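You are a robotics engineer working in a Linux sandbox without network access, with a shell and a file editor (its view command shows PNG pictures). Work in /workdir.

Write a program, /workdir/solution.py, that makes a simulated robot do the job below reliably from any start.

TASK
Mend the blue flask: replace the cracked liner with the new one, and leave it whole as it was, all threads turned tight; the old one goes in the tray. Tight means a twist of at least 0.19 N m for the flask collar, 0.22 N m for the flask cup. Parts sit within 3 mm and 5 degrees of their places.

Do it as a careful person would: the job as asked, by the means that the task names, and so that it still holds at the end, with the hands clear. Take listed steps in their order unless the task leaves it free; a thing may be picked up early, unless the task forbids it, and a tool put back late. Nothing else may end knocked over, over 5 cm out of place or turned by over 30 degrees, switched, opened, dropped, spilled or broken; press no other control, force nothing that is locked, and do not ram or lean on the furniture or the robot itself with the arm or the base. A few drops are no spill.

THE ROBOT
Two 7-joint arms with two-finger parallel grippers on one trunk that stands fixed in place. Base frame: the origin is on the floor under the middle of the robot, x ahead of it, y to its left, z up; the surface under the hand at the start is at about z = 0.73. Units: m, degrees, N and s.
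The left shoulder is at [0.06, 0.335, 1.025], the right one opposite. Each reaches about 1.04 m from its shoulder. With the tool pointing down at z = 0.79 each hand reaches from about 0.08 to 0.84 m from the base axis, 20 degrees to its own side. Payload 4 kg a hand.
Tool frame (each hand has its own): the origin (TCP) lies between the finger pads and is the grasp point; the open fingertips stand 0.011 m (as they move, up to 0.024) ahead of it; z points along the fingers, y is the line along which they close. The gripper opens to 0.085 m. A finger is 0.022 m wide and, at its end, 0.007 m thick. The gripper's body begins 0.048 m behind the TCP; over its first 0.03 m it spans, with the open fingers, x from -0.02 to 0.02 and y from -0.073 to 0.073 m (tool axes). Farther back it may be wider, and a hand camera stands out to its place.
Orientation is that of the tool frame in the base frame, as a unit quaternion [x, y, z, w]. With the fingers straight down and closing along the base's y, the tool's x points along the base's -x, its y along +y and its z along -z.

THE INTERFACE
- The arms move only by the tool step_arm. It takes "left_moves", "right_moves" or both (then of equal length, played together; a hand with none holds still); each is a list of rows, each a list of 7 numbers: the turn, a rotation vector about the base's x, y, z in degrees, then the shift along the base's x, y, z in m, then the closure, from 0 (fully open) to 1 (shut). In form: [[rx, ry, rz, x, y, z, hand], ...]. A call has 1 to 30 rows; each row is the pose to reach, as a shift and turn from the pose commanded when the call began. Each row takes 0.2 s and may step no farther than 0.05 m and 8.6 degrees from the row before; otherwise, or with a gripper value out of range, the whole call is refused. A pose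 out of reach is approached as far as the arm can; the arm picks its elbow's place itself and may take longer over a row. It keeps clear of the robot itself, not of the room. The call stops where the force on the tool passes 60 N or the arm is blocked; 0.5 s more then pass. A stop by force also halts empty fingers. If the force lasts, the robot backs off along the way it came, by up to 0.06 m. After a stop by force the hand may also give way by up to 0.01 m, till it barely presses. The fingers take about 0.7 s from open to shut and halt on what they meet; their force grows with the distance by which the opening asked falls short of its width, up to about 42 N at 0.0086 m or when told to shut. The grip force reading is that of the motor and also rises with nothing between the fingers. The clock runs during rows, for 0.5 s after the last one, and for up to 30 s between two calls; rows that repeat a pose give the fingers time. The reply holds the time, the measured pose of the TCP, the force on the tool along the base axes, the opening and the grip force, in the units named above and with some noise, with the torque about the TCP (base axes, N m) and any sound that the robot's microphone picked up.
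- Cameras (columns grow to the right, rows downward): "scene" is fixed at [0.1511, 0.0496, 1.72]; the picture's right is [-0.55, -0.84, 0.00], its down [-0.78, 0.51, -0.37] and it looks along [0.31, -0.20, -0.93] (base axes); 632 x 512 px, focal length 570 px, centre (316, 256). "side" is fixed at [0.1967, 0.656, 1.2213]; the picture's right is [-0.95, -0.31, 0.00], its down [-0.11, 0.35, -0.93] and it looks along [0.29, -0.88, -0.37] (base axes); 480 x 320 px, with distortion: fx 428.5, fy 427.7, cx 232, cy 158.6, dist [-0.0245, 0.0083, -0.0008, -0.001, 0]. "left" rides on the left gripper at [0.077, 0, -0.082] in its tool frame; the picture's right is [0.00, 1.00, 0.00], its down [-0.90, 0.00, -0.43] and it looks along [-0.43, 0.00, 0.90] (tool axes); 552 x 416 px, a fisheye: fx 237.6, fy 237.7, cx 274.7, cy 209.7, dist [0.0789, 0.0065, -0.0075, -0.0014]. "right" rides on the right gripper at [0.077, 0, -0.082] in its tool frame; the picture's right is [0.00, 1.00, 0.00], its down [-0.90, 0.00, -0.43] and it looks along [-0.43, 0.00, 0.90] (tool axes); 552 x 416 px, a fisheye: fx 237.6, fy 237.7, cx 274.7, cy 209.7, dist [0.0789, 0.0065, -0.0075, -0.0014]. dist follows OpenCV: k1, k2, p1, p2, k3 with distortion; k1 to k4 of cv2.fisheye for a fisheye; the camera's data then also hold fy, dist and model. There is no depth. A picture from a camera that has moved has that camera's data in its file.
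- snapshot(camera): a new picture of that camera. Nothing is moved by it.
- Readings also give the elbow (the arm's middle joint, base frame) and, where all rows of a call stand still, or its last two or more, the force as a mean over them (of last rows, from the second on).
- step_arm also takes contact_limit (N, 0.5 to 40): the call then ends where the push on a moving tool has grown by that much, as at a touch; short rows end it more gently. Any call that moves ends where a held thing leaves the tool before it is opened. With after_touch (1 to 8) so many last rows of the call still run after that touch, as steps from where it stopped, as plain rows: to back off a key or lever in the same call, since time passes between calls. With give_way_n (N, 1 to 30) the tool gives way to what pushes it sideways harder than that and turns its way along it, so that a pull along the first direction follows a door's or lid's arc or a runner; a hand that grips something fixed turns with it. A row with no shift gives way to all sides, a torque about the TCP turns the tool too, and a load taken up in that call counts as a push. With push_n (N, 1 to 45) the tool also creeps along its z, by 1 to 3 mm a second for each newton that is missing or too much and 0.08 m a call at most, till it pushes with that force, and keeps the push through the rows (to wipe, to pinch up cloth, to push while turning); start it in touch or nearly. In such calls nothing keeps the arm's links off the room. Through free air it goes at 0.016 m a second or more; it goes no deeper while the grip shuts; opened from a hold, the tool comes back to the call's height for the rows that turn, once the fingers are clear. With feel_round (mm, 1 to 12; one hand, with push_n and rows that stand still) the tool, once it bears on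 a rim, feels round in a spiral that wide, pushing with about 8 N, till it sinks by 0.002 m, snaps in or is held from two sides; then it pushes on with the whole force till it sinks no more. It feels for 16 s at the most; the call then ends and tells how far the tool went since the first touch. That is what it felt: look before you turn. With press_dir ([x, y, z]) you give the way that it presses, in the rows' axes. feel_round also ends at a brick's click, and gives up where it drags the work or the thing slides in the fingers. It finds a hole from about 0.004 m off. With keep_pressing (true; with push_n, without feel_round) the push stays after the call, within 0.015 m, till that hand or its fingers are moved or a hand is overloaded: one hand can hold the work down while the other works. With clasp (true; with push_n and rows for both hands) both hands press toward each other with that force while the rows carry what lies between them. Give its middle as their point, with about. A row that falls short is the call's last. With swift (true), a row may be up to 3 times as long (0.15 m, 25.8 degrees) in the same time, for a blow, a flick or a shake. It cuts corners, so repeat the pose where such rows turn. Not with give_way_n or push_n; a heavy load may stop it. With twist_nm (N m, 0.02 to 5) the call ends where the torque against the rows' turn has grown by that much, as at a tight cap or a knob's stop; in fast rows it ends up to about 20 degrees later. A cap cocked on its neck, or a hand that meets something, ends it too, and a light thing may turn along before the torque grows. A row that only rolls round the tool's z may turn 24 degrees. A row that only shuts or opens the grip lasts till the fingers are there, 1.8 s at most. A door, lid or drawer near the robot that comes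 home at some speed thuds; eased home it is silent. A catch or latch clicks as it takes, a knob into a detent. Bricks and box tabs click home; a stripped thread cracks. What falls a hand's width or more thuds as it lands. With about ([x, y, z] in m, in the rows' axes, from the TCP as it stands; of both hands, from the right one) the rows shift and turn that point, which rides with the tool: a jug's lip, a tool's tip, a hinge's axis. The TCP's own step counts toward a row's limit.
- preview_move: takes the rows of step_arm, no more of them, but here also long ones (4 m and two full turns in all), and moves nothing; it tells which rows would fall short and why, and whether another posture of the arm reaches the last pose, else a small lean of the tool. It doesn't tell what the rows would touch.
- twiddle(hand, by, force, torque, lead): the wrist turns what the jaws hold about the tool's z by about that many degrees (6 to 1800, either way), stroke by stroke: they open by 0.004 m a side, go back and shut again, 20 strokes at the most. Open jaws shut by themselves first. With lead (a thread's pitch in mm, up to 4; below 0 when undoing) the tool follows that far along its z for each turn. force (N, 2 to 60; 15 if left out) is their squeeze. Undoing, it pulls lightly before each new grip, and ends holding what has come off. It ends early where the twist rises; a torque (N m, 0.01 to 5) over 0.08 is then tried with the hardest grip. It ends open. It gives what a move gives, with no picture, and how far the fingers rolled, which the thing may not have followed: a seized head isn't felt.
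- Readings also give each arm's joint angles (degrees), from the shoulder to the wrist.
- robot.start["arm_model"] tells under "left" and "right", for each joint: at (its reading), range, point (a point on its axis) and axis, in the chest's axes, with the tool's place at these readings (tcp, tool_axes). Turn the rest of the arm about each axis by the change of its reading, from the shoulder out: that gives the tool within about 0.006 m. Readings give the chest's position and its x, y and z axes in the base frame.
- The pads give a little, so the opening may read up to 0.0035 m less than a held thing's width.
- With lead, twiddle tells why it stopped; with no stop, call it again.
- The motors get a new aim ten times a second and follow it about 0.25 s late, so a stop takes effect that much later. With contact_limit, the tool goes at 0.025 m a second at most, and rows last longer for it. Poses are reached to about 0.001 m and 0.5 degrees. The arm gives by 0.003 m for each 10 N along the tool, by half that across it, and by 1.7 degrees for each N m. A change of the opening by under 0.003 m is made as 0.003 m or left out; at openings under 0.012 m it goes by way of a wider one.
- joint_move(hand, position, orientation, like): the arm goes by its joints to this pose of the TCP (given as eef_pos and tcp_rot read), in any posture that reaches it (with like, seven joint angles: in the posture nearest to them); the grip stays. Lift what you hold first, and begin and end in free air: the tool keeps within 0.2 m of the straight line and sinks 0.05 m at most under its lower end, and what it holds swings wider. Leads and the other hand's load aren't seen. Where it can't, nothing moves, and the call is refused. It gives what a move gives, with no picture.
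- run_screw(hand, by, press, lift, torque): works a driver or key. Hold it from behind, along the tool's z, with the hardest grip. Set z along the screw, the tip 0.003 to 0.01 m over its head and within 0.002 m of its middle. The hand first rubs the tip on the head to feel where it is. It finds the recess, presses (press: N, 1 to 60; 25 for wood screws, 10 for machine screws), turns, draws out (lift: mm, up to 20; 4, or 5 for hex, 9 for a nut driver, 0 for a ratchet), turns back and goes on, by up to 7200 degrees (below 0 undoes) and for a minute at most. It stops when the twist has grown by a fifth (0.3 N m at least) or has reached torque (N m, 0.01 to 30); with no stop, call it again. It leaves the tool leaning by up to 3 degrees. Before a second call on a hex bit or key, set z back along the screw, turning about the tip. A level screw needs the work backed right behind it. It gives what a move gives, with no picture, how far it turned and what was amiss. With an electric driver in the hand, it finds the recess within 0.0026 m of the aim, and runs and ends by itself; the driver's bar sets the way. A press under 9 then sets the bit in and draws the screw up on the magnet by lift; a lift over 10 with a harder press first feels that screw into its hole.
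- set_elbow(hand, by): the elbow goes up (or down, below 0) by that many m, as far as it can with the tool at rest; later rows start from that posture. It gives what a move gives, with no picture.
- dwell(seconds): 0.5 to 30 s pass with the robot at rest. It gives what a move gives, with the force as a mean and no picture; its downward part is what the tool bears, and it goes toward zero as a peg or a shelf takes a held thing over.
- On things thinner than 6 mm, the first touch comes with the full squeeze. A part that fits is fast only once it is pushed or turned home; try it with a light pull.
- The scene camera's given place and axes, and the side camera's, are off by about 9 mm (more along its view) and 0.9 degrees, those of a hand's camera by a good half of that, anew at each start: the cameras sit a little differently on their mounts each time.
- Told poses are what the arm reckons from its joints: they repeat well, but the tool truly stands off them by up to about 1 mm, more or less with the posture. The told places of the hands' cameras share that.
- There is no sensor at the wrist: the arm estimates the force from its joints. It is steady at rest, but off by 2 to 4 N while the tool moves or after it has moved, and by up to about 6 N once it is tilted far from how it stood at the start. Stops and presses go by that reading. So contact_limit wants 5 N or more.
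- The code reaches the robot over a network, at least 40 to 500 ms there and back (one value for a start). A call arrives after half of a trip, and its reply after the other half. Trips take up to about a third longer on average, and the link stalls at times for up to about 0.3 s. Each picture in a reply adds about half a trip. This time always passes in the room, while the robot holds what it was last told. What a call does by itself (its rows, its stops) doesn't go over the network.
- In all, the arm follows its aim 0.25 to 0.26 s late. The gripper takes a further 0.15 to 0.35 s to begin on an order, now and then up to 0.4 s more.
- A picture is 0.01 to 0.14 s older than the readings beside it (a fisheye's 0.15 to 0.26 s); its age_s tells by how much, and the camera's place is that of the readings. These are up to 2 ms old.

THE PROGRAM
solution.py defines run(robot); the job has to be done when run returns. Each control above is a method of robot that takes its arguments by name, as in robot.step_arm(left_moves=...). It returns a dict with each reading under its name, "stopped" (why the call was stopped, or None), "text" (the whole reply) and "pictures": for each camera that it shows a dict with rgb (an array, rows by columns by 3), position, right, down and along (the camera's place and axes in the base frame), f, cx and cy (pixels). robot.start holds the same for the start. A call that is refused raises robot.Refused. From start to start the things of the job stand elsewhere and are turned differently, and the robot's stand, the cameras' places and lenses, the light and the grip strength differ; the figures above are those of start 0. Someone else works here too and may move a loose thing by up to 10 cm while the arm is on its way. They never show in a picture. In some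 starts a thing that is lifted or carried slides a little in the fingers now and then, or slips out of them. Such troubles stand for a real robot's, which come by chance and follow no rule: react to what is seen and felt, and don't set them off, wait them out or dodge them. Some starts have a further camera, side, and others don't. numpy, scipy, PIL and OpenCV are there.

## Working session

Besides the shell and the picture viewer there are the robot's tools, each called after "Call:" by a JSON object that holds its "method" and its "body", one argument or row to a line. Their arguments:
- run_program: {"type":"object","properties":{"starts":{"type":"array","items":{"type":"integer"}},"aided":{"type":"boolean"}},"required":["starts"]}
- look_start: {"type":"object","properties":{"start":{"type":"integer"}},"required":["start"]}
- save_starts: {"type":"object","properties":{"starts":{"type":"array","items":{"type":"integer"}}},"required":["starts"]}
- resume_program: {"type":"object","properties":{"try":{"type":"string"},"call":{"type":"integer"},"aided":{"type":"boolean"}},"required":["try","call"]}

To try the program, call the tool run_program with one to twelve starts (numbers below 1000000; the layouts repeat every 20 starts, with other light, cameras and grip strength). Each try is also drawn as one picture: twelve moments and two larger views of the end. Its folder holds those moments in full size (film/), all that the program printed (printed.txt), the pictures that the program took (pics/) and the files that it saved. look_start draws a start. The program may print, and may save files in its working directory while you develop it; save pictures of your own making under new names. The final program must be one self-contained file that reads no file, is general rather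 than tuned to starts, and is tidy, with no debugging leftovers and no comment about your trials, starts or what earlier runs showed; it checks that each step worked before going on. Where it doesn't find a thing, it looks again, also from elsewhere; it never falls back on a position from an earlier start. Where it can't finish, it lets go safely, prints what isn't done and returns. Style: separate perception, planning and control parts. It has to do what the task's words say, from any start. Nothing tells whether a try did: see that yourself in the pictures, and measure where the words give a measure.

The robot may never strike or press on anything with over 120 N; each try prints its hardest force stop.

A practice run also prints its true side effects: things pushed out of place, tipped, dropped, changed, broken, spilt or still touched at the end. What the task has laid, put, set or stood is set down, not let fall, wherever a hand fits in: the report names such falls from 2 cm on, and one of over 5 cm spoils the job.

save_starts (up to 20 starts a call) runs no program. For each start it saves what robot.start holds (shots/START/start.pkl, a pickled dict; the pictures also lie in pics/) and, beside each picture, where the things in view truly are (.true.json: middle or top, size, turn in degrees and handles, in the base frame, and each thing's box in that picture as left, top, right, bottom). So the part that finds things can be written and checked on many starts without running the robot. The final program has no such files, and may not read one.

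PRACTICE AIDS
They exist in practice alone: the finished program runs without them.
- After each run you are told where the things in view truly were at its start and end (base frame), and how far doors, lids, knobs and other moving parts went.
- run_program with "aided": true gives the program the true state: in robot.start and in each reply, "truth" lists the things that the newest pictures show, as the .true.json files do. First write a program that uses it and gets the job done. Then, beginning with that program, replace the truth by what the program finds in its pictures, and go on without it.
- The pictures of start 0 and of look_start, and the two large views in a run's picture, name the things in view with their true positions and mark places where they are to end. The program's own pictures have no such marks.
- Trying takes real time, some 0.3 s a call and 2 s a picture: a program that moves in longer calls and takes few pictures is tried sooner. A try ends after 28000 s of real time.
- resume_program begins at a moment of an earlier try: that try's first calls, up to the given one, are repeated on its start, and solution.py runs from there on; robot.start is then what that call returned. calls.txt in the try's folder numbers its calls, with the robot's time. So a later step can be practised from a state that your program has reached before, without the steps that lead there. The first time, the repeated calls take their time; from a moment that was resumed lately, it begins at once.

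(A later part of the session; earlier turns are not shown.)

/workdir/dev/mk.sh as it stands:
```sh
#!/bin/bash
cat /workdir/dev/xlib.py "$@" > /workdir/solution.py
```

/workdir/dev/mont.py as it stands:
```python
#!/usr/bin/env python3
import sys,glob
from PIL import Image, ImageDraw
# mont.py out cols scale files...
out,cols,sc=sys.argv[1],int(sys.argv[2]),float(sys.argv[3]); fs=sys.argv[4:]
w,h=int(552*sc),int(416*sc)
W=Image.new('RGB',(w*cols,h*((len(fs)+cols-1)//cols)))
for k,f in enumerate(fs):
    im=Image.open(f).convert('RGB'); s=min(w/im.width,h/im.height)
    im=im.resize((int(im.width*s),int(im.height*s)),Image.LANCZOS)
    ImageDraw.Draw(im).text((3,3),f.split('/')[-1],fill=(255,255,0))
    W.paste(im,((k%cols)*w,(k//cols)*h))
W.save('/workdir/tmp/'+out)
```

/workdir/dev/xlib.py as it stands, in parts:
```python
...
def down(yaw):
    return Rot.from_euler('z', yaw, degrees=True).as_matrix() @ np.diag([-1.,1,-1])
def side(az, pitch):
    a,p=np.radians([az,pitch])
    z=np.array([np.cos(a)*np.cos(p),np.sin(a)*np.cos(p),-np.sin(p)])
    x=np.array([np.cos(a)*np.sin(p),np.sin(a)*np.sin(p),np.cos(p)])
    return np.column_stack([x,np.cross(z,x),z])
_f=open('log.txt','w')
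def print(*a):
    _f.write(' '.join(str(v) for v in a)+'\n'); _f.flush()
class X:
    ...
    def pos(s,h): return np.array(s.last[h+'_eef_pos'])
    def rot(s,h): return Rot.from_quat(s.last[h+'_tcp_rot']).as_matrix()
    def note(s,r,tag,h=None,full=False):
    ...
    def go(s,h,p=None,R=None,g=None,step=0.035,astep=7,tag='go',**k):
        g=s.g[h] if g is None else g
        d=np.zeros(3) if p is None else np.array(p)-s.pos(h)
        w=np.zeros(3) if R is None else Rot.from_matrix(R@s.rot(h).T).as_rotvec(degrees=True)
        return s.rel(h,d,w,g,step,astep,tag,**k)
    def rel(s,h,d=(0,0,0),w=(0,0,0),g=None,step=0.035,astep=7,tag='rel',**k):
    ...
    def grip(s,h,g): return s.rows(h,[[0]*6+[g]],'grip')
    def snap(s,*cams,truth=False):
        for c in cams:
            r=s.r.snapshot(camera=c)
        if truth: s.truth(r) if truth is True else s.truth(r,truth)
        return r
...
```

Call:
{"method": "resume_program", "body": {
  "try": "006_start9",
  "call": 133,
  "aided": true
}}

```text
start 9: the program ran to its end; ended at 316 s after 38 calls; force stops 0; side effects: vac casing is still touched; vac collar is still touched; picture: runs/007_start9/film.png
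truly, at the start (base frame, m): flask casing middle [0.416, 0.104, 0.805], turned -72.0 degrees; new liner middle [0.551, 0.118, 0.817], turned -117.0 degrees; flask cup middle [0.416, 0.104, 0.896], turned -72.0 degrees; tray top [0.515, -0.19, 0.734], turned -90.0 degrees; lemon box middle [0.565, 0.405, 0.739], turned -4.0 degrees
truly, at the end (base frame, m): flask casing middle [0.416, 0.105, 0.805], turned -74.0 degrees; new liner middle [0.417, 0.106, 0.825], turned 165.0 degrees; flask stopper middle [0.43, -0.021, 0.745], turned -73.0 degrees; flask collar middle [0.416, 0.105, 0.887], turned -73.0 degrees; flask cup middle [0.3, -0.049, 0.77], turned 176.0 degrees; cracked liner middle [0.514, -0.189, 0.821], turned -72.0 degrees; tray top [0.515, -0.19, 0.734], turned -90.0 degrees; tray middle [0.515, -0.19, 0.745], turned -90.0 degrees; lemon box middle [0.565, 0.405, 0.739], turned -4.0 degrees; leaflet middle [0.817, 0.069, 0.863], turned -77.0 degrees; teal mailer right inner wall middle [0.445, 0.508, 0.731], turned to -0.0 degrees (shut 90.0, open 0.0); lime box middle [0.585, 0.485, 0.739], turned 3.0 degrees
truly, parts that move: teal mailer right inner wall turns from 90 (shut) to 0 (open) degrees: -0 at the start, -0 to -0 on the way, -0 at the end
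```

```bash
cd /workdir/runs/007_start9; cut -c1-330 log.txt; tail -1 calls.txt
```

```text
242.0 go r p=[0.4159, 0.1043, 1.0641] yaw=-20.2 F=[-1.2, 0.8, 0.1] T=[-0.18, -0.32, 0.06] gap=0.0328 gf=18.9 stop=None 
    T flask casing [0.416, 0.105, 0.805] [0.065, 0.065, 0.15] -73.0 0 [0.73, 0.88]
    T new liner [0.417, 0.104, 0.972] [0.046, 0.046, 0.174] -117.0 1 [0.884, 1.06]
244.4 go r p=[0.4167, 0.104, 1.0395] yaw=-19.7 F=[-1.3, 0.5, -1.2] T=[-0.04, -0.26, 0.04] gap=0.0328 gf=18.5 stop=None 
250.5 go r p=[0.4167, 0.1044, 0.917] yaw=-20.1 F=[-1.4, 1.4, -0.7] T=[-0.25, -0.21, 0.07] gap=0.0328 gf=18.5 stop=stopped in row 27 (right hand): the force on the tool changed by as much as was asked; the commanded pose now  
251.8 grip r p=[0.4167, 0.1044, 0.917] yaw=-20.0 F=[-1.5, 0.9, -0.3] T=[-0.26, -0.18, 0.07] gap=0.0599 gf=0.0 stop=None 
253.1 go r p=[0.4157, 0.1042, 1.0001] yaw=-20.0 F=[-0.7, -0.5, -0.6] T=[0.06, -0.18, -0.02] gap=0.0599 gf=0.1 stop=None 
    T flask casing [0.416, 0.105, 0.805] [0.065, 0.065, 0.15] -73.0 0 [0.73, 0.88]
    T new liner [0.416, 0.105, 0.825] [0.046, 0.046, 0.174] -118.0 0 [0.738, 0.912]
254.8 go r p=[0.52, -0.0195, 1.0002] yaw=-20.1 F=[-0.7, -1.1, 0.0] T=[0.1, -0.22, -0.06] gap=0.0851 gf=0.0 stop=None 
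256.7 go r p=[0.52, -0.0206, 0.7989] yaw=-20.1 F=[-1.5, -0.3, 0.0] T=[-0.11, -0.29, 0.07] gap=0.0851 gf=0.0 stop=None 
258.3 go r p=[0.5196, -0.0196, 0.7552] yaw=-19.7 F=[-0.8, -0.1, 0.6] T=[0.01, -0.15, -0.01] gap=0.0851 gf=0.0 stop=None 
260.1 grip r p=[0.5194, -0.0193, 0.7554] yaw=-19.7 F=[-1.1, -0.3, 0.9] T=[0.05, -0.17, -0.01] gap=0.0583 gf=31.0 stop=None 
262.6 go r p=[0.5197, -0.0201, 0.959] yaw=-20.0 F=[-0.5, 0.2, -0.1] T=[-0.13, -0.05, 0.01] gap=0.0583 gf=31.6 stop=None 
265.1 go r p=[0.4166, 0.1046, 0.962] yaw=19.9 F=[-0.8, -0.3, -1.0] T=[0.04, -0.17, -0.13] gap=0.0583 gf=32.2 stop=None 
266.7 go r p=[0.4165, 0.1041, 0.941] yaw=19.9 F=[-0.7, 0.2, -0.7] T=[0.04, -0.29, 0.03] gap=0.0583 gf=31.2 stop=None 
    T flask casing [0.416, 0.105, 0.805] [0.065, 0.065, 0.15] -73.0 0 [0.73, 0.88]
    T flask collar [0.417, 0.104, 0.934] [0.058, 0.058, 0.037] -73.0 0 [0.915, 0.953]
270.3 go r p=[0.4165, 0.1044, 0.9076] yaw=19.9 F=[-0.6, 0.1, 0.6] T=[-0.06, -0.24, 0.0] gap=0.0583 gf=31.6 stop=stopped in row 15 (right hand): the force on the tool changed by as much as was asked; the commanded pose now  
    T flask casing [0.416, 0.105, 0.805] [0.065, 0.065, 0.15] -73.0 0 [0.73, 0.88]
    T flask collar [0.417, 0.104, 0.901] [0.058, 0.058, 0.037] -73.0 0 [0.882, 0.919]
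273.8 turn r p=[0.4156, 0.1042, 0.8992] yaw=-70.0 F=[-1.6, 1.3, 3.3] T=[-0.14, -0.07, 0.03] gap=0.0583 gf=31.8 stop=None 
276.7 turn r p=[0.4153, 0.1047, 0.8985] yaw=-160.0 F=[-2.8, 1.0, 3.3] T=[0.07, -0.18, 0.02] gap=0.0583 gf=31.4 stop=None 
    T flask collar [0.416, 0.105, 0.891] [0.058, 0.058, 0.037] 107.0 0 [0.873, 0.91]
278.6 grip r p=[0.4152, 0.1046, 0.8985] yaw=-160.1 F=[-0.8, -0.3, -0.7] T=[0.04, -0.23, -0.02] gap=0.0724 gf=0.1 stop=None 
281.4 back r p=[0.4165, 0.1046, 0.8964] yaw=20.0 F=[-1.1, -0.4, -2.1] T=[0.14, -0.3, -0.04] gap=0.0724 gf=0.2 stop=None 
283.2 grip r p=[0.4162, 0.1045, 0.8964] yaw=20.2 F=[-1.0, 0.2, -1.2] T=[0.0, -0.31, -0.03] gap=0.0583 gf=31.8 stop=None 
286.1 turn r p=[0.4157, 0.1038, 0.8953] yaw=-69.9 F=[-2.1, -2.6, 5.1] T=[0.08, -0.21, 0.04] gap=0.0583 gf=31.8 stop=None 
289.0 turn r p=[0.415, 0.1047, 0.8945] yaw=-159.9 F=[-3.5, -0.4, 3.4] T=[-0.15, -0.24, 0.02] gap=0.0583 gf=31.7 stop=None 
    T flask collar [0.416, 0.105, 0.89] [0.058, 0.058, 0.037] -73.0 0 [0.871, 0.909]
290.7 grip r p=[0.4147, 0.1045, 0.8946] yaw=-160.0 F=[-0.9, 0.5, -0.7] T=[-0.12, -0.22, -0.05] gap=0.0724 gf=0.0 stop=None 
294.2 back r p=[0.4167, 0.1042, 0.892] yaw=20.2 F=[-1.7, 0.1, -0.6] T=[-0.16, -0.36, -0.09] gap=0.0724 gf=0.0 stop=None 
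296.0 grip r p=[0.4163, 0.1047, 0.8921] yaw=20.1 F=[-0.8, 0.8, -0.6] T=[-0.09, -0.24, -0.11] gap=0.0583 gf=31.7 stop=None 
298.9 turn r p=[0.4158, 0.1039, 0.8917] yaw=-70.0 F=[-2.1, -0.5, 4.7] T=[-0.11, 0.0, 0.0] gap=0.0583 gf=31.8 stop=None 
301.8 turn r p=[0.4154, 0.1046, 0.8905] yaw=-159.9 F=[-4.4, -0.2, 3.2] T=[-0.14, -0.48, -0.06] gap=0.0583 gf=31.1 stop=None 
    T flask collar [0.417, 0.105, 0.889] [0.058, 0.058, 0.037] 107.0 0 [0.87, 0.907]
303.5 grip r p=[0.415, 0.1044, 0.8905] yaw=-159.9 F=[-0.9, 0.4, 0.0] T=[-0.08, -0.37, -0.13] gap=0.0724 gf=0.1 stop=None 
306.9 back r p=[0.4163, 0.104, 0.888] yaw=20.4 F=[-0.7, -0.5, -1.0] T=[0.08, -0.12, -0.06] gap=0.0724 gf=0.0 stop=None 
308.8 grip r p=[0.4162, 0.1046, 0.889] yaw=20.1 F=[-1.0, -1.2, -0.7] T=[0.12, -0.17, -0.05] gap=0.0583 gf=31.9 stop=None 
311.6 turn r p=[0.4158, 0.1042, 0.8879] yaw=-69.8 F=[-3.7, -2.0, 4.8] T=[-0.14, -0.34, -0.08] gap=0.0583 gf=31.3 stop=None 
315.6 turn r p=[0.415, 0.1049, 0.8869] yaw=-159.6 F=[-3.4, -0.6, 5.3] T=[-0.31, -0.16, -0.05] gap=0.0583 gf=31.8 stop=None 
    T flask collar [0.416, 0.105, 0.887] [0.058, 0.058, 0.037] -73.0 0 [0.868, 0.906]
171 315.6 s snapshot
```

```bash
cd /workdir/dev; ls . ../runs; cat > e7.py <<'E'
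def run(robot):
    x=X(robot,{'left':1.,'right':1.})
    x.grip('right',0.15)
    x.go('right',[0.4162,0.1046,0.893],down(0),astep=7)
    x.grip('right',1)
    x.note(robot.dwell(seconds=1),'dwell',full=True)
    for i in range(4):
        x.note(robot.dwell(seconds=0.5),'dwell','right')
    for j in range(30):
        r=x.rel('right',[0,0,0],[0,0,-2],tag='turn')
        print('      left T',r['left_ft_torque'],np.round(Rot.from_matrix(x.rot('left')@side(-90,5).T).as_rotvec(degrees=True),1))
        if j%2==1:
            r=robot.snapshot(camera='left'); print('      ',[(t['name'],t['yaw']) for t in r['truth'] if t['name'] in ('flask collar','flask casing')])
E
./mk.sh e7.py
```

```text
.:
e1.py
e2.py
e3.py
e4.py
e5.py
e6.py
mk.sh
mont.py
xlib.py

../runs:
002_start9
003_start9
004_start9
005_start9
006_start9
007_start9
```

Call:
{"method": "resume_program", "body": {
  "try": "007_start9",
  "call": 171,
  "aided": true
}}

```text
start 9: the program ran to its end; ended at 354 s after 53 calls; force stops 0; side effects: vac casing is still touched; vac collar is still touched; picture: runs/008_start9/film.png
truly, at the start (base frame, m): flask casing middle [0.416, 0.104, 0.805], turned -72.0 degrees; new liner middle [0.551, 0.118, 0.817], turned -117.0 degrees; flask cup middle [0.416, 0.104, 0.896], turned -72.0 degrees; tray top [0.515, -0.19, 0.734], turned -90.0 degrees; lemon box middle [0.565, 0.405, 0.739], turned -4.0 degrees
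truly, at the end (base frame, m): flask casing middle [0.415, 0.107, 0.805], turned -79.0 degrees; new liner middle [0.415, 0.107, 0.825], turned 149.0 degrees; flask stopper middle [0.43, -0.021, 0.745], turned -73.0 degrees; flask collar middle [0.416, 0.107, 0.887], turned -117.0 degrees; flask cup middle [0.3, -0.049, 0.77], turned 176.0 degrees; cracked liner middle [0.514, -0.189, 0.821], turned -72.0 degrees; tray top [0.515, -0.19, 0.734], turned -90.0 degrees; tray middle [0.515, -0.19, 0.745], turned -90.0 degrees; lemon box middle [0.565, 0.405, 0.739], turned -4.0 degrees; leaflet middle [0.817, 0.069, 0.863], turned -77.0 degrees; lime box middle [0.585, 0.485, 0.739], turned 3.0 degrees
```

```bash
cd /workdir/runs/$(ls /workdir/runs | tail -1); pwd; grep -v "^left_\|^right_[efgjt]\|^chest" log.txt | sed 's/ r p=\[[^]]*\]//; s/gap=.*stop=None//' | paste -sd' ' | sed 's/ \([0-9.]* \(turn\|dwell\)\)/\n\1/g; s/   */ /g' | cut -c1-220
```

```text
/workdir/runs/008_start9
317.3 grip yaw=-159.7 F=[-0.2, 0.8, -0.2] T=[-0.19, -0.11, -0.11] 322.4 go yaw=-0.2 F=[-1.1, 0.1, 0.5] T=[-0.07, -0.18, -0.04] 324.1 grip yaw=-0.2 F=[-0.8, -0.2, 0.6] T=[-0.07, -0.05, 0.01] ## dwell time_s: 325.7 right_w
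326.7 dwell yaw=-0.2 F=[-0.3, -1.8, -0.2] T=[0.23, -0.2, -0.1] 
327.8 dwell yaw=-0.3 F=[-1.2, 0.7, -1.6] T=[-0.19, -0.33, -0.01] 
328.9 dwell yaw=-0.3 F=[-0.1, 1.1, -1.0] T=[-0.13, -0.06, 0.0] 
329.9 dwell yaw=-0.3 F=[-1.3, 0.4, -0.7] T=[0.04, -0.26, -0.01] 
330.7 turn yaw=-2.1 F=[0.8, 1.3, -0.1] T=[-0.08, -0.14, -0.15] left T [0.27, -0.25, -0.32] [ 0.4 -0. -0.2]
331.4 turn yaw=-4.1 F=[0.9, -0.4, 0.6] T=[-0.05, 0.03, -0.17] left T [0.21, -0.28, -0.32] [ 0.5 0. -0.3] [('flask casing', -74.0), ('flask collar', -77.0)]
332.3 turn yaw=-6.2 F=[1.3, 1.1, -0.5] T=[-0.25, -0.02, -0.09] left T [0.64, -0.21, -0.27] [ 0.5 0. -0.3]
333.1 turn yaw=-8.1 F=[0.4, -1.4, -0.4] T=[0.19, -0.15, -0.03] left T [0.25, -0.1, -0.36] [ 0.5 0. -0.1] [('flask casing', -74.0), ('flask collar', -81.0)]
333.9 turn yaw=-10.0 F=[0.1, -1.8, -0.2] T=[0.25, -0.15, -0.18] left T [0.23, -0.18, -0.3] [ 0.6 0. -0.2]
334.7 turn yaw=-12.2 F=[0.0, -0.7, 0.4] T=[0.09, -0.04, -0.02] left T [0.43, -0.35, -0.6] [ 0.5 0. -0.1] [('flask casing', -75.0), ('flask collar', -85.0)]
335.5 turn yaw=-13.9 F=[-0.4, -1.4, 0.4] T=[-0.03, -0.21, -0.14] left T [0.21, -0.19, -0.4] [ 0.5 0. -0.3]
336.3 turn yaw=-16.1 F=[-0.1, 0.0, -0.4] T=[-0.1, -0.13, 0.1] left T [0.65, -0.36, -0.44] [ 0.5 0. -0.3] [('flask casing', -75.0), ('flask collar', -89.0)]
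337.1 turn yaw=-18.2 F=[-1.5, -0.5, -0.4] T=[0.1, -0.18, 0.18] left T [0.33, -0.13, -0.35] [ 0.4 -0. -0.4]
337.9 turn yaw=-19.9 F=[-1.2, -0.9, -0.8] T=[0.14, -0.32, 0.21] left T [0.56, -0.15, -0.35] [ 0.3 0.1 -0.4] [('flask casing', -75.0), ('flask collar', -92.0)]
338.8 turn yaw=-21.8 F=[-0.5, -2.3, -1.1] T=[0.31, -0.14, 0.04] left T [0.14, -0.1, -0.43] [ 0.5 0. -0.3]
339.5 turn yaw=-24.0 F=[0.3, -0.9, -0.3] T=[0.23, -0.19, 0.18] left T [0.17, -0.09, -0.47] [ 0.4 0.2 -0.4] [('flask casing', -75.0), ('flask collar', -96.0)]
340.4 turn yaw=-25.7 F=[-0.6, -0.2, 0.7] T=[-0.13, -0.19, 0.11] left T [0.5, -0.21, -0.45] [ 0.5 0. -0.6]
341.1 turn yaw=-27.8 F=[-0.1, -0.3, 1.0] T=[-0.19, -0.12, 0.13] left T [0.59, -0.25, -0.43] [ 0.5 0. -0.6] [('flask casing', -75.0), ('flask collar', -100.0)]
342.0 turn yaw=-29.8 F=[-0.1, -1.6, 0.4] T=[0.09, -0.04, 0.1] left T [0.23, -0.25, -0.41] [ 0.5 0. -0.6]
342.7 turn yaw=-31.6 F=[-1.4, -3.2, 0.9] T=[0.1, -0.16, 0.15] left T [0.33, -0.39, -0.46] [ 0.4 0.1 -0.7] [('flask casing', -76.0), ('flask collar', -104.0)]
343.6 turn yaw=-33.5 F=[-1.0, -0.9, 0.3] T=[0.06, -0.23, 0.19] left T [0.58, -0.55, -0.45] [ 0.6 -0. -0.7]
344.4 turn yaw=-35.7 F=[-1.7, -0.9, -1.0] T=[-0.07, -0.39, 0.29] left T [0.46, -0.38, -0.58] [ 0.5 0.1 -0.7] [('flask casing', -76.0), ('flask collar', -108.0)]
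345.2 turn yaw=-37.6 F=[-1.6, -1.4, 0.7] T=[-0.08, -0.14, 0.26] left T [0.38, -0.28, -0.63] [ 0.4 0.1 -0.8]
346.0 turn yaw=-39.6 F=[-1.1, -1.1, 0.4] T=[0.03, -0.13, 0.2] left T [0.09, -0.2, -0.53] [ 0.5 0. -0.8] [('flask casing', -76.0), ('flask collar', -112.0)]
346.8 turn yaw=-41.5 F=[-1.4, 0.0, 0.2] T=[-0.09, -0.12, 0.34] left T [0.28, -0.3, -0.44] [ 0.5 0.1 -0.7]
347.6 turn yaw=-43.1 F=[-1.6, -0.9, 0.4] T=[-0.1, -0.17, 0.45] left T [0.43, -0.37, -0.84] [ 0.5 0.2 -1.1] [('flask casing', -77.0), ('flask collar', -115.0)]
348.4 turn yaw=-45.2 F=[-1.4, -0.3, -0.2] T=[0.13, -0.36, 0.74] left T [0.46, -0.26, -1.02] [ 0.6 0.2 -1.4]
349.2 turn yaw=-46.8 F=[-1.3, 0.2, 0.0] T=[0.05, -0.22, 0.77] left T [0.4, -0.19, -1.1] [ 0.6 0.1 -1.8] [('flask casing', -80.0), ('flask collar', -118.0)]
350.2 turn yaw=-48.7 F=[-0.1, -1.0, 0.4] T=[-0.15, -0.22, 0.79] left T [0.25, -0.24, -1.16] [ 0.4 0. -1.5]
351.1 turn yaw=-50.8 F=[-1.3, -0.8, 0.3] T=[0.08, -0.47, 0.83] left T [0.28, -0.21, -1.08] [ 0.5 0.1 -1.5] [('flask casing', -80.0), ('flask collar', -118.0)]
352.0 turn yaw=-52.8 F=[-2.2, -1.4, 0.2] T=[-0.23, -0.31, 0.65] left T [0.32, -0.26, -0.87] [ 0.3 0. -1.4]
352.7 turn yaw=-55.2 F=[-2.4, -1.5, -0.2] T=[-0.05, -0.31, 0.57] left T [0.35, -0.16, -0.96] [ 0.5 0.2 -1.1] [('flask casing', -79.0), ('flask collar', -117.0)]
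353.6 turn yaw=-57.4 F=[-0.2, -1.3, 0.3] T=[-0.03, -0.06, 0.37] left T [0.37, -0.27, -0.83] [ 0.5 0. -1. ]
354.4 turn yaw=-59.2 F=[-1.0, -3.2, 0.5] T=[-0.05, -0.23, 0.43] left T [0.33, -0.32, -0.9] [ 0.4 -0.1 -1. ] [('flask casing', -79.0), ('flask collar', -117.0)]
```

```bash
cd /workdir/dev; cat > geo.py <<'E'
import numpy as np, cv2, pickle, json
from PIL import Image
def load(path):
    p=json.load(open(path.replace('.png','.json'))); p['rgb']=np.array(Image.open(path).convert('RGB')); return p
def project(p,P):
    Q=(np.asarray(P,float)-np.array(p['position']))@np.array([p['right'],p['down'],p['along']]).T
    x,y,z=Q[...,0],Q[...,1],Q[...,2]
    if p.get('model')=='fisheye':
        r=np.hypot(x,y)+1e-12; t=np.arctan2(r,z); k=p['dist']; t2=t*t
        d=t*(1+t2*(k[0]+t2*(k[1]+t2*(k[2]+t2*k[3]))))/r
        d=np.where(t<1.3,d,np.nan)
        return np.stack([p['cx']+p['f']*x*d,p['cy']+p['fy']*y*d],-1)
    z=np.where(z>0,z,np.nan)
    return np.stack([p['cx']+p['f']*x/z,p['cy']+p.get('fy',p['f'])*y/z],-1)
def rect(p,z=0.73,xr=(0.1,1.0),yr=(-0.8,0.6),res=0.003):
    X,Y=np.meshgrid(np.arange(xr[1],xr[0],-res),np.arange(yr[1],yr[0],-res),indexing='ij')
    uv=np.nan_to_num(project(p,np.stack([X,Y,X*0+z],-1)),nan=-10).astype(np.float32)
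    return cv2.remap(p['rgb'],uv[...,0],uv[...,1],cv2.INTER_LINEAR)
def grid(im,xr=(0.1,1.0),yr=(-0.8,0.6),res=0.003,step=0.1):
    im=im.copy()
    for x in np.arange(np.ceil(xr[0]/step)*step,xr[1],step):
        r=int((xr[1]-x)/res); cv2.line(im,(0,r),(im.shape[1],r),(255,0,0),1); cv2.putText(im,f'{x:.1f}',(0,r),0,0.35,(255,255,0))
    for y in np.arange(np.ceil(yr[0]/step)*step,yr[1],step):
        c=int((yr[1]-y)/res); cv2.line(im,(c,0),(c,im.shape[0]),(255,0,0),1); cv2.putText(im,f'{y:.1f}',(c,10),0,0.35,(255,255,0))
    return im
E
python3 - <<'E'
from geo import *
rows=[]
for i in (0,6,9):
    p=load(f'/workdir/shots/{i}/pics/000_right.png'); s=load(f'/workdir/shots/{i}/pics/000_scene.png')
    rows.append(np.hstack([grid(rect(p)),grid(rect(s)),grid(rect(p,z=0,xr=(-0.6,1.2),yr=(-1.6,1.2),res=0.006),xr=(-0.6,1.2),yr=(-1.6,1.2),res=0.006,step=0.2)]))
Image.fromarray(np.vstack(rows)).save('/workdir/tmp/a.png')
E
```

```text
(no output)
```

View /workdir/tmp/a.png

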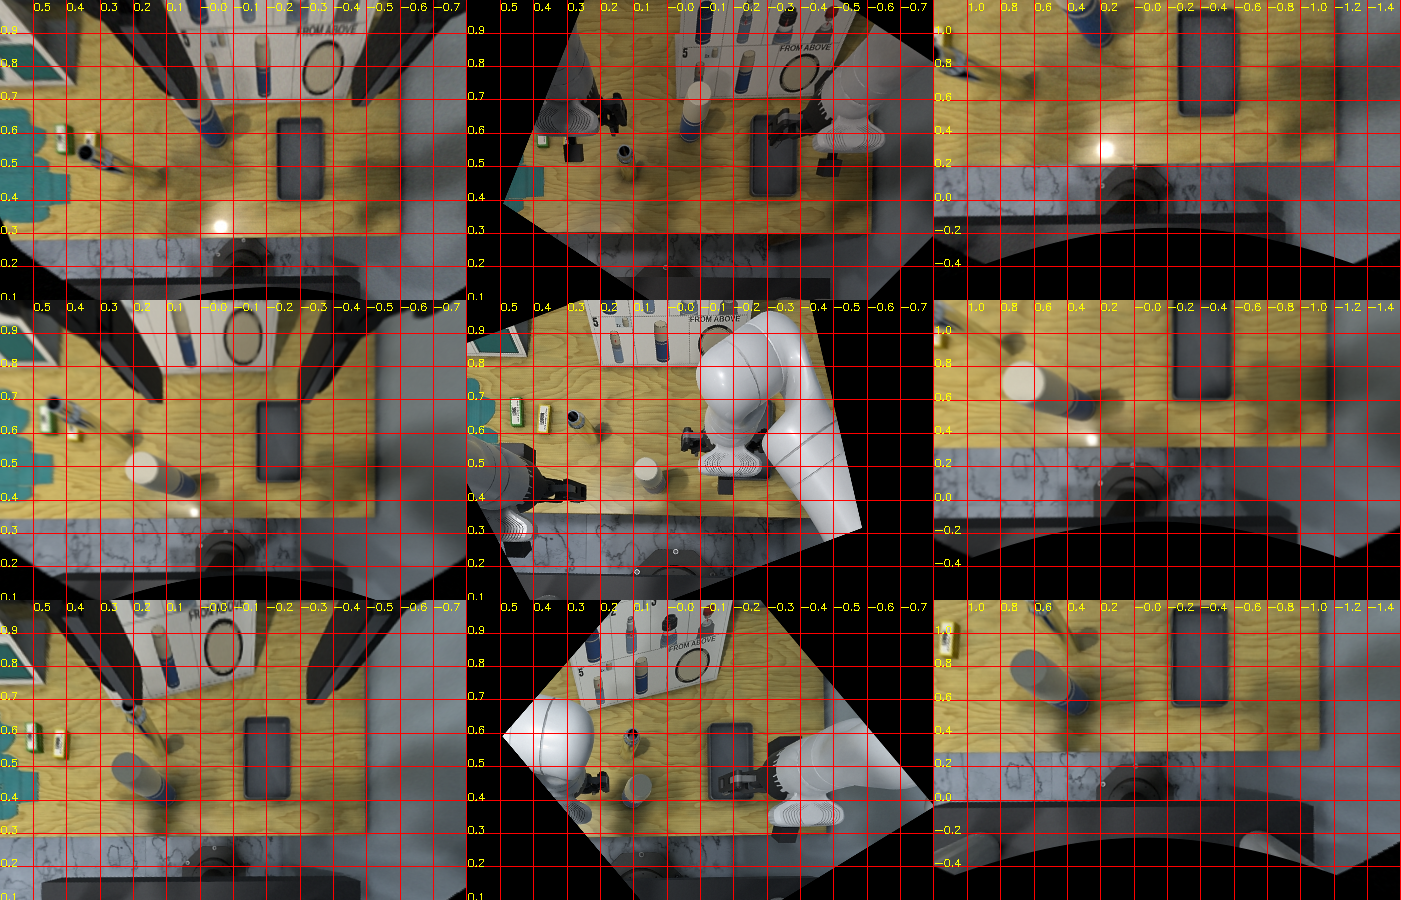

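```bash
cd /workdir/dev; cat >> xlib.py <<'E'
class Kin:
    def __init__(s,m,chest):
        s.at=np.array(m['at']); s.pt=np.array(m['point'])+chest; s.ax=np.array(m['axis']); s.ax/=np.linalg.norm(s.ax,axis=1)[:,None]
        s.tcp=np.array(m['tcp'])+chest; s.R=np.array(m['tool_axes']).T; s.rng=np.array(m['range'])
    def fk(s,q):
        Rs=Rot.from_rotvec(s.ax*np.radians(np.array(q)-s.at)[:,None]).as_matrix()
        R=np.eye(3); t=np.zeros(3); pts=[]
        for Ri,p in zip(Rs,s.pt):
            pts.append(R@p+t); t=R@(p-Ri@p)+t; R=R@Ri
        return R@s.tcp+t,R@s.R,np.array(pts)
    def ik(s,p,R,swivel,q0,sgn):
        from scipy.optimize import least_squares
        S=s.pt[1]; W=np.array(p)-0.3095*R[:,2]; d=np.linalg.norm(W-S); u=(W-S)/d
        a=(0.4208**2-0.3143**2+d*d)/(2*d); h=np.sqrt(max(0.4208**2-a*a,0))
        up=np.array([0,0,1.])-u*u[2]; up/=np.linalg.norm(up); out=np.cross(up,u)*sgn
        E=S+a*u+h*(np.cos(np.radians(swivel))*up+np.sin(np.radians(swivel))*out)
        def res(q):
            P,Q,pts=s.fk(q)
            return np.r_[P-p,0.3*Rot.from_matrix(Q@R.T).as_rotvec(),0.1*(pts[3]-E)]
        r=least_squares(res,q0,bounds=(s.rng[:,0],s.rng[:,1]))
        return r.x,np.linalg.norm(r.fun[:6]),s.fk(r.x)[2]
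E
cat > e8.py <<'E'
def run(robot):
    x=X(robot)
    K={h:Kin(robot.start['arm_model'][h],np.array(robot.start['chest position'])) for h in ('left','right')}
    def el(h): print('     elbow',x.last[h+'_elbow'],x.last[h+'_joint angles'])
    x.go('left',[0.42,0.42,1.15])
    R=side(90,0); p=np.array([0.33,0.05,1.05])
    q,e,pts=K['right'].ik(p,R,0,[0,50,0,110,-90,90,150],-1); print(q,e,pts[3])
    x.note(robot.joint_move(hand='right',position=list(map(float,p)),orientation=list(map(float,Rot.from_matrix(R).as_quat())),like=list(map(float,q))),'jm','right'); el('right')
    x.snap('scene','side')
    # look at the right gripper from its side and from above
    x.go('left',[0.52,0.22,1.15],down(90))
    x.go('right',[0.33,0.10,1.05],R); el('right')
    x.snap('left','scene')
    Rl=Rot.from_euler('z',-50,degrees=True).as_matrix()@side(-90,0)
    x.go('left',[0.52,0.22,1.10],side(-90,0))
    x.go('left',[0.46,0.12,1.04],Rl); el('left')
    x.snap('left','side')
    x.go('left',[0.52,0.25,1.10],side(-90,0))
    x.go('right',[0.33,0.05,1.05],R); el('right')
    for z in (0.98,0.91,0.85):
        x.go('right',[0.30,0.05,z],R); el('right')
    x.go('right',[0.27,0.15,0.85],R); el('right')
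    x.go('right',[0.27,0.25,0.83],R); el('right')
    x.go('right',[0.27,0.25,0.76],R,contact_limit=5,step=0.004); el('right')
    x.snap('side','scene','left')
    x.rel('right',[0,0,0.03])
    x.note(robot.set_elbow(hand='right',by=0.1),'elbow','right'); el('right')
E
./mk.sh e8.py; python3 - <<'E'
exec(open('/workdir/dev/xlib.py').read().replace("def print(","def _print("))
s=pickle.load(open('/workdir/shots/19/start.pkl','rb'))
K=Kin(s['arm_model']['right'],np.array(s['chest position']))
for p in ([0.33,0.05,1.05],[0.30,0.05,0.85],[0.27,0.25,0.8],[0.485,-0.036,0.81],[0.485,-0.136,0.81]):
  for sw in (0,30,60):
    q,e,pts=K.ik(np.array(p),side(90,0),sw,[0,50,0,110,-90,90,150],-1); print(p,sw,q.round(),round(e,4),pts[3])
E
```

```text
[0.33, 0.05, 1.05] 0 [  16.   36.    2.  138. -104.   90.  175.] 0.0 [ 0.3023 -0.2672  1.3631]
[0.33, 0.05, 1.05] 30 [  -4.   38.  -24.  136. -103.   73.  175.] 0.0081 [ 0.3173 -0.3522  1.3571]
[0.33, 0.05, 1.05] 60 [ -21.   47.  -49.  134. -100.   54.  175.] 0.0173 [ 0.3398 -0.4473  1.3165]
[0.3, 0.05, 0.85] 0 [  17.   77.    1.  134.   76. -100.   29.] 0.0001 [ 0.4522 -0.2121  1.121 ]
[0.3, 0.05, 0.85] 30 [ -5.  82. -23. 133.  78. -71.  36.] 0.0 [ 0.4741 -0.3693  1.0876]
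[0.3, 0.05, 0.85] 60 [-23.  95. -44. 133.  76. -42.  44.] 0.0 [ 0.4443 -0.4986  0.9944]
[0.27, 0.25, 0.8] 0 [  63.   80.   14.  114. -150.  108.  175.] 0.0013 [0.2512 0.0374 1.0988]
[0.27, 0.25, 0.8] 30 [  63.   80.   13.  114. -149.  108.  175.] 0.0037 [0.2549 0.0354 1.0991]
[0.27, 0.25, 0.8] 60 [  62.   80.   13.  114. -149.  108.  175.] 0.0053 [0.2572 0.0344 1.0979]
[0.485, -0.036, 0.81] 0 [ -5.  76.  -4.  99. -85.  86. 175.] 0.0056 [ 0.4668 -0.3706  1.124 ]
[0.485, -0.036, 0.81] 30 [-20.  81. -26. 100. -72.  66. 173.] 0.0 [ 0.4471 -0.4807  1.0913]
[0.485, -0.036, 0.81] 60 [-35.  94. -50.  99. -47.  43. 157.] 0.0 [ 0.3987 -0.5786  1.0025]
[0.485, -0.136, 0.81] 0 [-15.  77.   1.  98. -75.  93. 175.] 0.0 [ 0.4547 -0.4377  1.1228]
[0.485, -0.136, 0.81] 30 [-33.  81. -26.  97. -58.  69. 165.] 0.0 [ 0.4045 -0.5624  1.0906]
[0.485, -0.136, 0.81] 60 [-48.  94. -50.  97. -31.  51. 144.] 0.0 [ 0.3378 -0.6453  1.003 ]
```

```bash
cd /workdir/dev; cat > e8.py <<'E'
def run(robot):
    x=X(robot)
    K={h:Kin(robot.start['arm_model'][h],np.array(robot.start['chest position'])) for h in ('left','right')}
    def el(h): print('     elbow',x.last[h+'_elbow'],x.last[h+'_joint angles'])
    def jm(h,p,R,sw,q0):
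        q,e,pts=K[h].ik(np.array(p),R,sw,q0,-1 if h=='right' else 1); print(q,e,pts[3])
        x.note(robot.joint_move(hand=h,position=list(map(float,p)),orientation=list(map(float,Rot.from_matrix(R).as_quat())),like=list(map(float,q))),'jm',h); el(h)
    x.go('left',[0.42,0.42,1.15])
    cam=np.array(robot.start['pictures']['scene']['position'])
    p=np.array([0.30,0.06,1.22]); y=cam-(p-[0,0.12,0]); y/=np.linalg.norm(y); z=np.array([0,1.,0]); z-=y*(y@z); z/=np.linalg.norm(z)
    y=-y
    R=np.column_stack([np.cross(y,z),y,z])
    jm('right',p,R,0,[0,50,0,110,90,-90,0]); x.snap('scene')
    R2=R@Rot.from_euler('z',90,degrees=True).as_matrix()
    x.go('right',p,R2); el('right'); x.snap('scene')
    x.grip('right',0.3); x.snap('scene'); x.grip('right',0.)
    R=side(90,0)
    jm('right',[0.33,0.05,1.05],R,0,[0,50,0,110,90,-90,0])
    for z in (0.98,0.91,0.85):
        x.go('right',[0.30,0.05,z],R); el('right')
    x.go('right',[0.27,0.15,0.85],R); el('right')
    x.go('right',[0.27,0.25,0.83],R); el('right')
    x.go('right',[0.27,0.25,0.76],R,contact_limit=5,step=0.004); el('right')
    x.snap('side','scene','left')
    x.rel('right',[0,0,0.03])
    x.note(robot.set_elbow(hand='right',by=0.1),'elbow','right'); el('right')
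E
./mk.sh e8.py
```

```text
(no output)
```

Call:
{"method": "run_program", "body": {
  "starts": [19],
  "aided": true
}}

```text
start 19: the program ran to its end; ended at 42 s after 20 calls; force stops 0; side effects: none; picture: runs/009_start19/film.png
truly, at the start (base frame, m): flask casing middle [0.485, -0.036, 0.805], turned -116.0 degrees; new liner middle [0.466, 0.122, 0.817], turned 170.0 degrees; flask cup middle [0.485, -0.036, 0.896], turned -116.0 degrees; tray top [0.415, -0.19, 0.734], turned -90.0 degrees; tray middle [0.415, -0.19, 0.745], turned -90.0 degrees; leaflet middle [0.673, -0.087, 0.863], turned -92.0 degrees
truly, at the end (base frame, m): flask casing middle [0.485, -0.036, 0.805], turned -116.0 degrees; new liner middle [0.466, 0.122, 0.817], turned 170.0 degrees; flask cup middle [0.485, -0.036, 0.896], turned -116.0 degrees; tray top [0.415, -0.19, 0.734], turned -90.0 degrees; lemon box middle [0.465, 0.405, 0.739], turned -4.0 degrees; teal mailer right inner wall middle [0.345, 0.508, 0.731], turned to -0.0 degrees (shut 90.0, open 0.0); teal mailer right wall top middle [0.345, 0.535, 0.731], turned to -0.0 degrees (shut 90.0, open 0.0); lime box middle [0.485, 0.485, 0.739], turned 3.0 degrees; teal mailer right front ear middle [0.273, 0.569, 0.731], turned to -0.0 degrees (shut 90.0, open 0.0); teal mailer right outer wall middle [0.345, 0.562, 0.731], turned to -0.0 degrees (shut 90.0, open 0.0); teal mailer right back ear middle [0.417, 0.569, 0.731], turned to 0.0 degrees (shut 90.0, open 0.0); teal mailer right lid wing middle [0.493, 0.577, 0.731], turned to 0.0 degrees (shut 90.0, open 0.0); teal mailer front wall middle [0.271, 0.67, 0.731], turned to 0.0 degrees (shut 90.0, open 0.0); teal mailer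 middle [0.345, 0.67, 0.731], turned -90.0 degrees
truly, parts that move: teal mailer right inner wall turns from 90 (shut) to 0 (open) degrees: -0 at the start, -0 to -0 on the way, -0 at the end; teal mailer right wall top turns from 90 (shut) to 0 (open) degrees: -0 at the start, -0 to -0 on the way, -0 at the end; teal mailer right back ear turns from 90 (shut) to 0 (open) degrees: 0 at the start, 0 to 0 on the way, 0 at the end; teal mailer right outer wall turns from 90 (shut) to 0 (open) degrees: -0 at the start, -0 to -0 on the way, -0 at the end; teal mailer right front ear turns from 90 (shut) to 0 (open) degrees: -0 at the start, -0 to -0 on the way, -0 at the end; teal mailer right lid wing turns from 90 (shut) to 0 (open) degrees: 0 at the start, 0 to 0 on the way, 0 at the end; teal mailer front wall turns from 90 (shut) to 0 (open) degrees: 0 at the start, 0 to 0 on the way, 0 at the end; teal mailer back wall turns from 90 (shut) to 0 (open) degrees: -0 at the start, -0 to -0 on the way, -0 at the end
```

```bash
cd /workdir/runs/$(ls /workdir/runs | tail -1); pwd; cut -c1-260 log.txt; cd pics;  /workdir/dev/mont.py a.png 3 1.15 $(ls *.png | tail -6)
```

```text
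/workdir/runs/009_start19
3.6 go l p=[0.4197, 0.4203, 1.1503] yaw=-0.1 F=[0.7, -1.3, 1.5] T=[0.17, 0.15, -0.1] gap=0.0853 gf=0.1 stop=None 
[  20.113     7.9269    2.6009  131.6008   75.552   -82.6215 -101.0206] 4.2188049343948085e-06 [ 0.1164 -0.315   1.4416]
16.7 jm r p=[0.3, 0.0601, 1.22] yaw=-180.0 F=[4.2, 3.2, -5.1] T=[0.95, -0.41, 0.68] gap=0.0853 gf=0.1 stop=None 
     elbow [0.1159, -0.3168, 1.4418] [18.2, 7.8, 0.5, 131.5, 75.6, -82.1, -100.8]
20.4 go r p=[0.2995, 0.0617, 1.2191] yaw=-179.9 F=[4.4, 2.3, -4.6] T=[0.89, -0.29, 0.71] gap=0.0853 gf=0.0 stop=stopped in row 1 (right hand): the arm was blocked (upper arm on something outside); the commanded pose is now ['the right upper arm leant on someth
     elbow [0.1751, -0.4379, 1.415] [-39.5, 22.8, -72.6, 130.0, 77.6, -57.5, -94.0]
22.1 grip r p=[0.2991, 0.0618, 1.2193] yaw=-179.7 F=[4.3, 2.6, -3.8] T=[0.77, -0.28, 0.7] gap=0.0592 gf=0.1 stop=None ['the right upper arm leant on something, up to 10 N', 'stops so far: 1']
23.7 grip r p=[0.3004, 0.061, 1.2188] yaw=179.9 F=[5.3, 1.4, -4.8] T=[0.89, -0.3, 0.87] gap=0.0853 gf=0.0 stop=None ['the right upper arm leant on something, up to 11 N', 'stops so far: 1']
[ 15.7407  36.4936   1.777  138.2365  75.6609 -89.7059  -5.3923] 4.157252713568447e-05 [ 0.3023 -0.2672  1.3631]
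29.0 jm r p=[0.3298, 0.0499, 1.0496] yaw=-180.0 F=[3.4, 1.9, -3.1] T=[0.58, -0.32, 0.65] gap=0.0853 gf=0.0 stop=None ['the right upper arm leant on something, up to 12 N', 'stops so far: 1']
     elbow [0.3059, -0.2781, 1.362] [13.1, 36.6, -1.6, 138.0, 75.9, -87.7, -5.2]
30.4 go r p=[0.2998, 0.0498, 0.9802] yaw=179.8 F=[2.9, 2.6, -3.6] T=[0.64, -0.33, 0.49] gap=0.0853 gf=0.1 stop=None ['stops so far: 1']
     elbow [0.382, -0.25, 1.283] [14.9, 52.2, -1.7, 143.3, 73.8, -93.0, 15.1]
31.7 go r p=[0.3, 0.0505, 0.9101] yaw=-180.0 F=[3.2, 4.1, -3.3] T=[0.59, -0.49, 0.68] gap=0.0853 gf=0.1 stop=None ['stops so far: 1']
     elbow [0.4327, -0.2339, 1.194] [15.2, 66.3, -1.2, 138.9, 75.5, -95.7, 24.5]
32.8 go r p=[0.3005, 0.0493, 0.8498] yaw=-180.0 F=[4.5, 1.2, -4.5] T=[0.72, -0.4, 0.87] gap=0.0853 gf=0.0 stop=None ['stops so far: 1']
     elbow [0.4572, -0.227, 1.1212] [15.3, 76.8, -0.7, 133.4, 76.5, -97.1, 29.4]
34.2 go r p=[0.27, 0.1511, 0.8506] yaw=134.9 F=[3.9, 2.0, -3.8] T=[0.77, -0.41, 0.56] gap=0.0853 gf=0.0 stop=None ['stops so far: 1']
     elbow [0.4249, -0.145, 1.123] [27.7, 76.7, -13.0, 130.3, 57.0, -93.6, 29.0]
35.5 go r p=[0.2699, 0.2502, 0.8294] yaw=-180.0 F=[4.2, 2.3, -4.0] T=[0.69, -0.42, 0.74] gap=0.0853 gf=0.0 stop=None ['stops so far: 1']
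     elbow [0.394, -0.0902, 1.115] [36.5, 77.9, -19.4, 116.5, 46.0, -85.3, 22.6]
39.1 go r p=[0.2702, 0.2496, 0.7827] yaw=-180.0 F=[3.4, 1.5, -4.3] T=[0.77, -0.37, 0.62] gap=0.0853 gf=0.0 stop=stopped in row 15 (right hand): the force on the tool changed by as much as was asked; the commanded pose now  ['stops so far: 1']
     elbow [0.3961, -0.081, 1.0699] [37.2, 84.1, -17.5, 111.9, 47.6, -86.9, 23.1]
40.7 rel r p=[0.27, 0.2492, 0.8131] yaw=-180.0 F=[4.1, 2.1, -4.2] T=[0.77, -0.35, 0.59] gap=0.0853 gf=0.1 stop=None ['stops so far: 1']
42.1 elbow r p=[0.2701, 0.2494, 0.8133] yaw=-180.0 F=[3.6, 1.4, -4.9] T=[0.85, -0.35, 0.57] gap=0.0853 gf=0.1 stop=None ['right hand out of reach, approached as far as the arm can: row 1', 'stops so far: 1']
     elbow [0.348, -0.037, 1.1171] [46.2, 77.5, -7.0, 115.4, 41.9, -95.0, 13.6]
```

View /workdir/tmp/a.png

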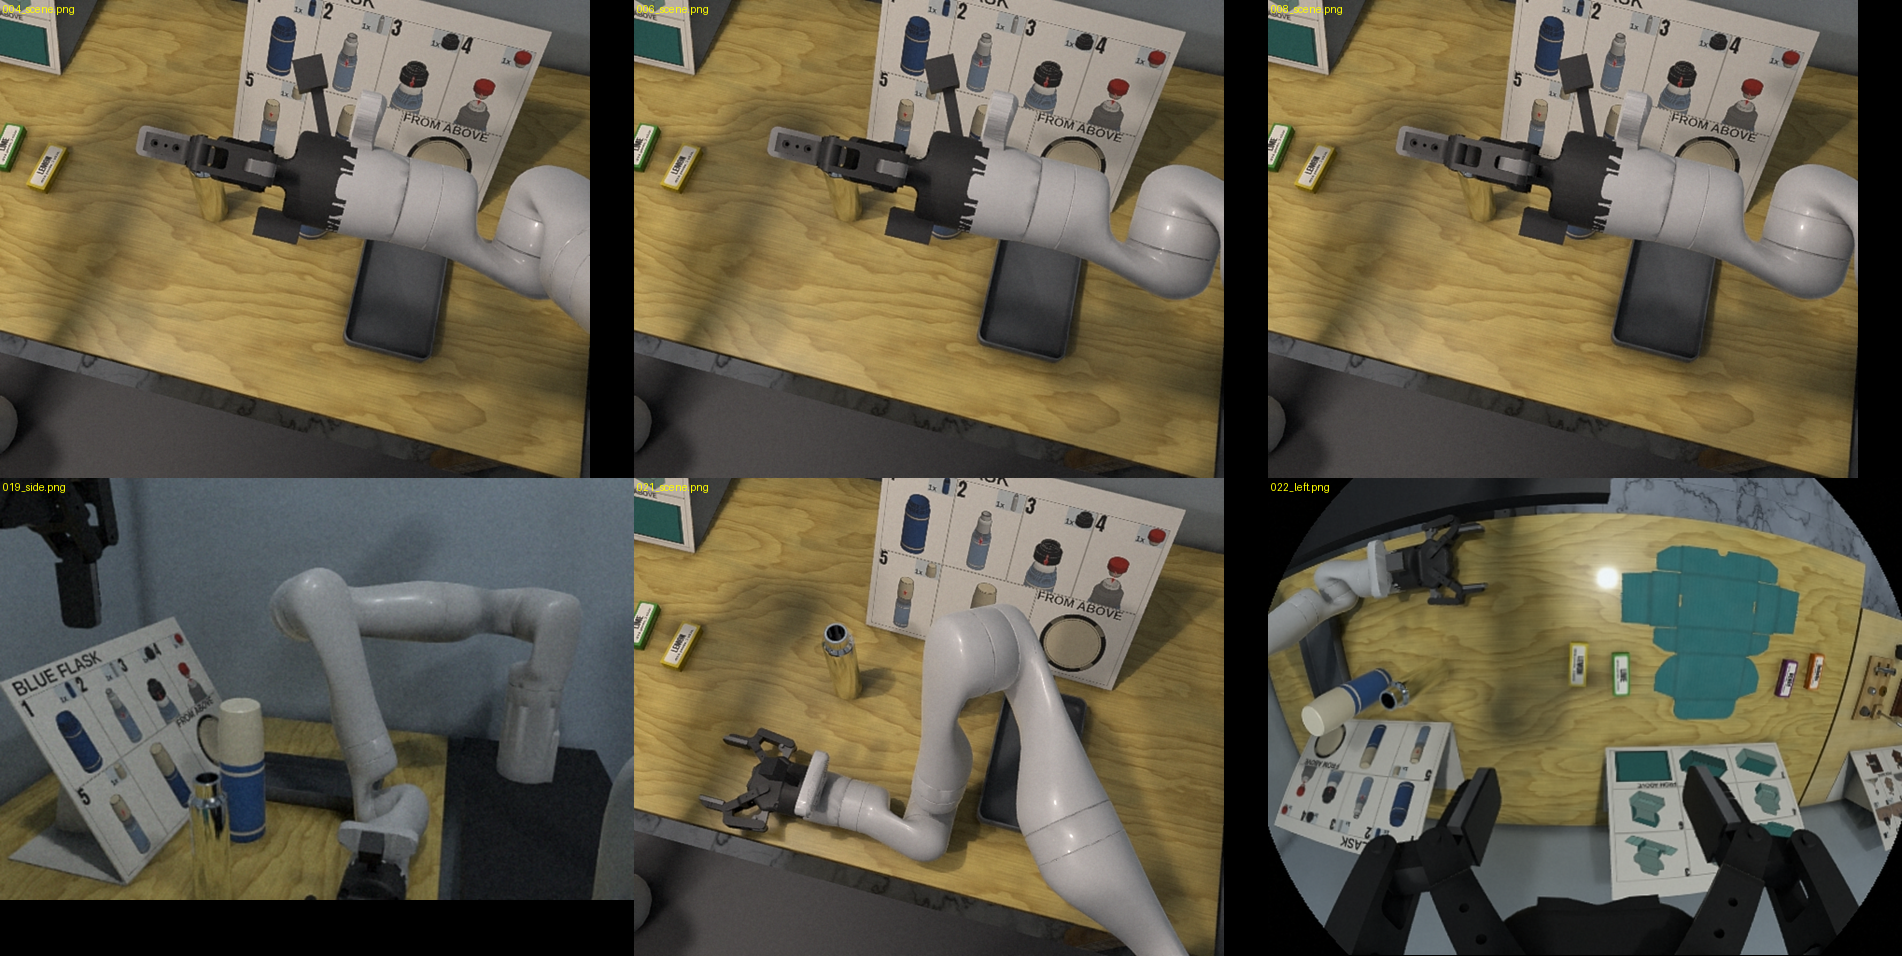

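```bash
cd /workdir/dev; cat > e9.py <<'E'
def run(robot):
    x=X(robot)
    def T(tag):
        r=robot.snapshot(camera='left')
        o={t['name']:(t['centre'],t['tilt']) for t in r['truth'] if t['name'] in ('new liner','flask casing','tray') and 'centre' in t}
        print('   ',tag,o, 'rel', np.round(np.array(o['new liner'][0])-x.pos('left'),4) if 'new liner' in o else None); return o
    o={t['name']:(t['centre'],t['tilt']) for t in robot.start['truth'] if 'centre' in t}
    print('start',{k:v for k,v in o.items() if k in ('new liner','flask casing','tray')})
    x.go('right',[0.35,-0.22,1.15])
    D=down(30)
    for k in range(2):
        for j in range(3):
            c=o['new liner'][0]
            x.go('left',[c[0],c[1],1.0],D,g=0.3)
            o=T('above')
            if 'new liner' not in o or o['new liner'][1]>3: return
            if np.hypot(*(np.array(o['new liner'][0])-c)[:2])<0.003: break
        x.go('left',[c[0],c[1],0.91],D,step=0.015); T('at')
        x.grip('left',1.0)
        x.rel('left',[0,0,0.04],step=0.01); T('lifted')
        x.rel('left',[0,0,0.06],step=0.02); T('high')
        x.rel('left',[0,0.06,0],[0,0,40],step=0.02); T('carried')
        x.rel('left',[0,-0.06,0],[0,0,-40],step=0.02); T('back')
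        x.go('left',[c[0],c[1],0.93],D,step=0.02); T('low')
        x.go('left',[c[0],c[1],0.90],D,contact_limit=5,step=0.005)
        x.grip('left',0.3)
        x.go('left',[c[0],c[1],1.0],D); o=T('left')
        if 'new liner' not in o or o['new liner'][1]>3: return
E
./mk.sh e9.py
```

```text
(no output)
```

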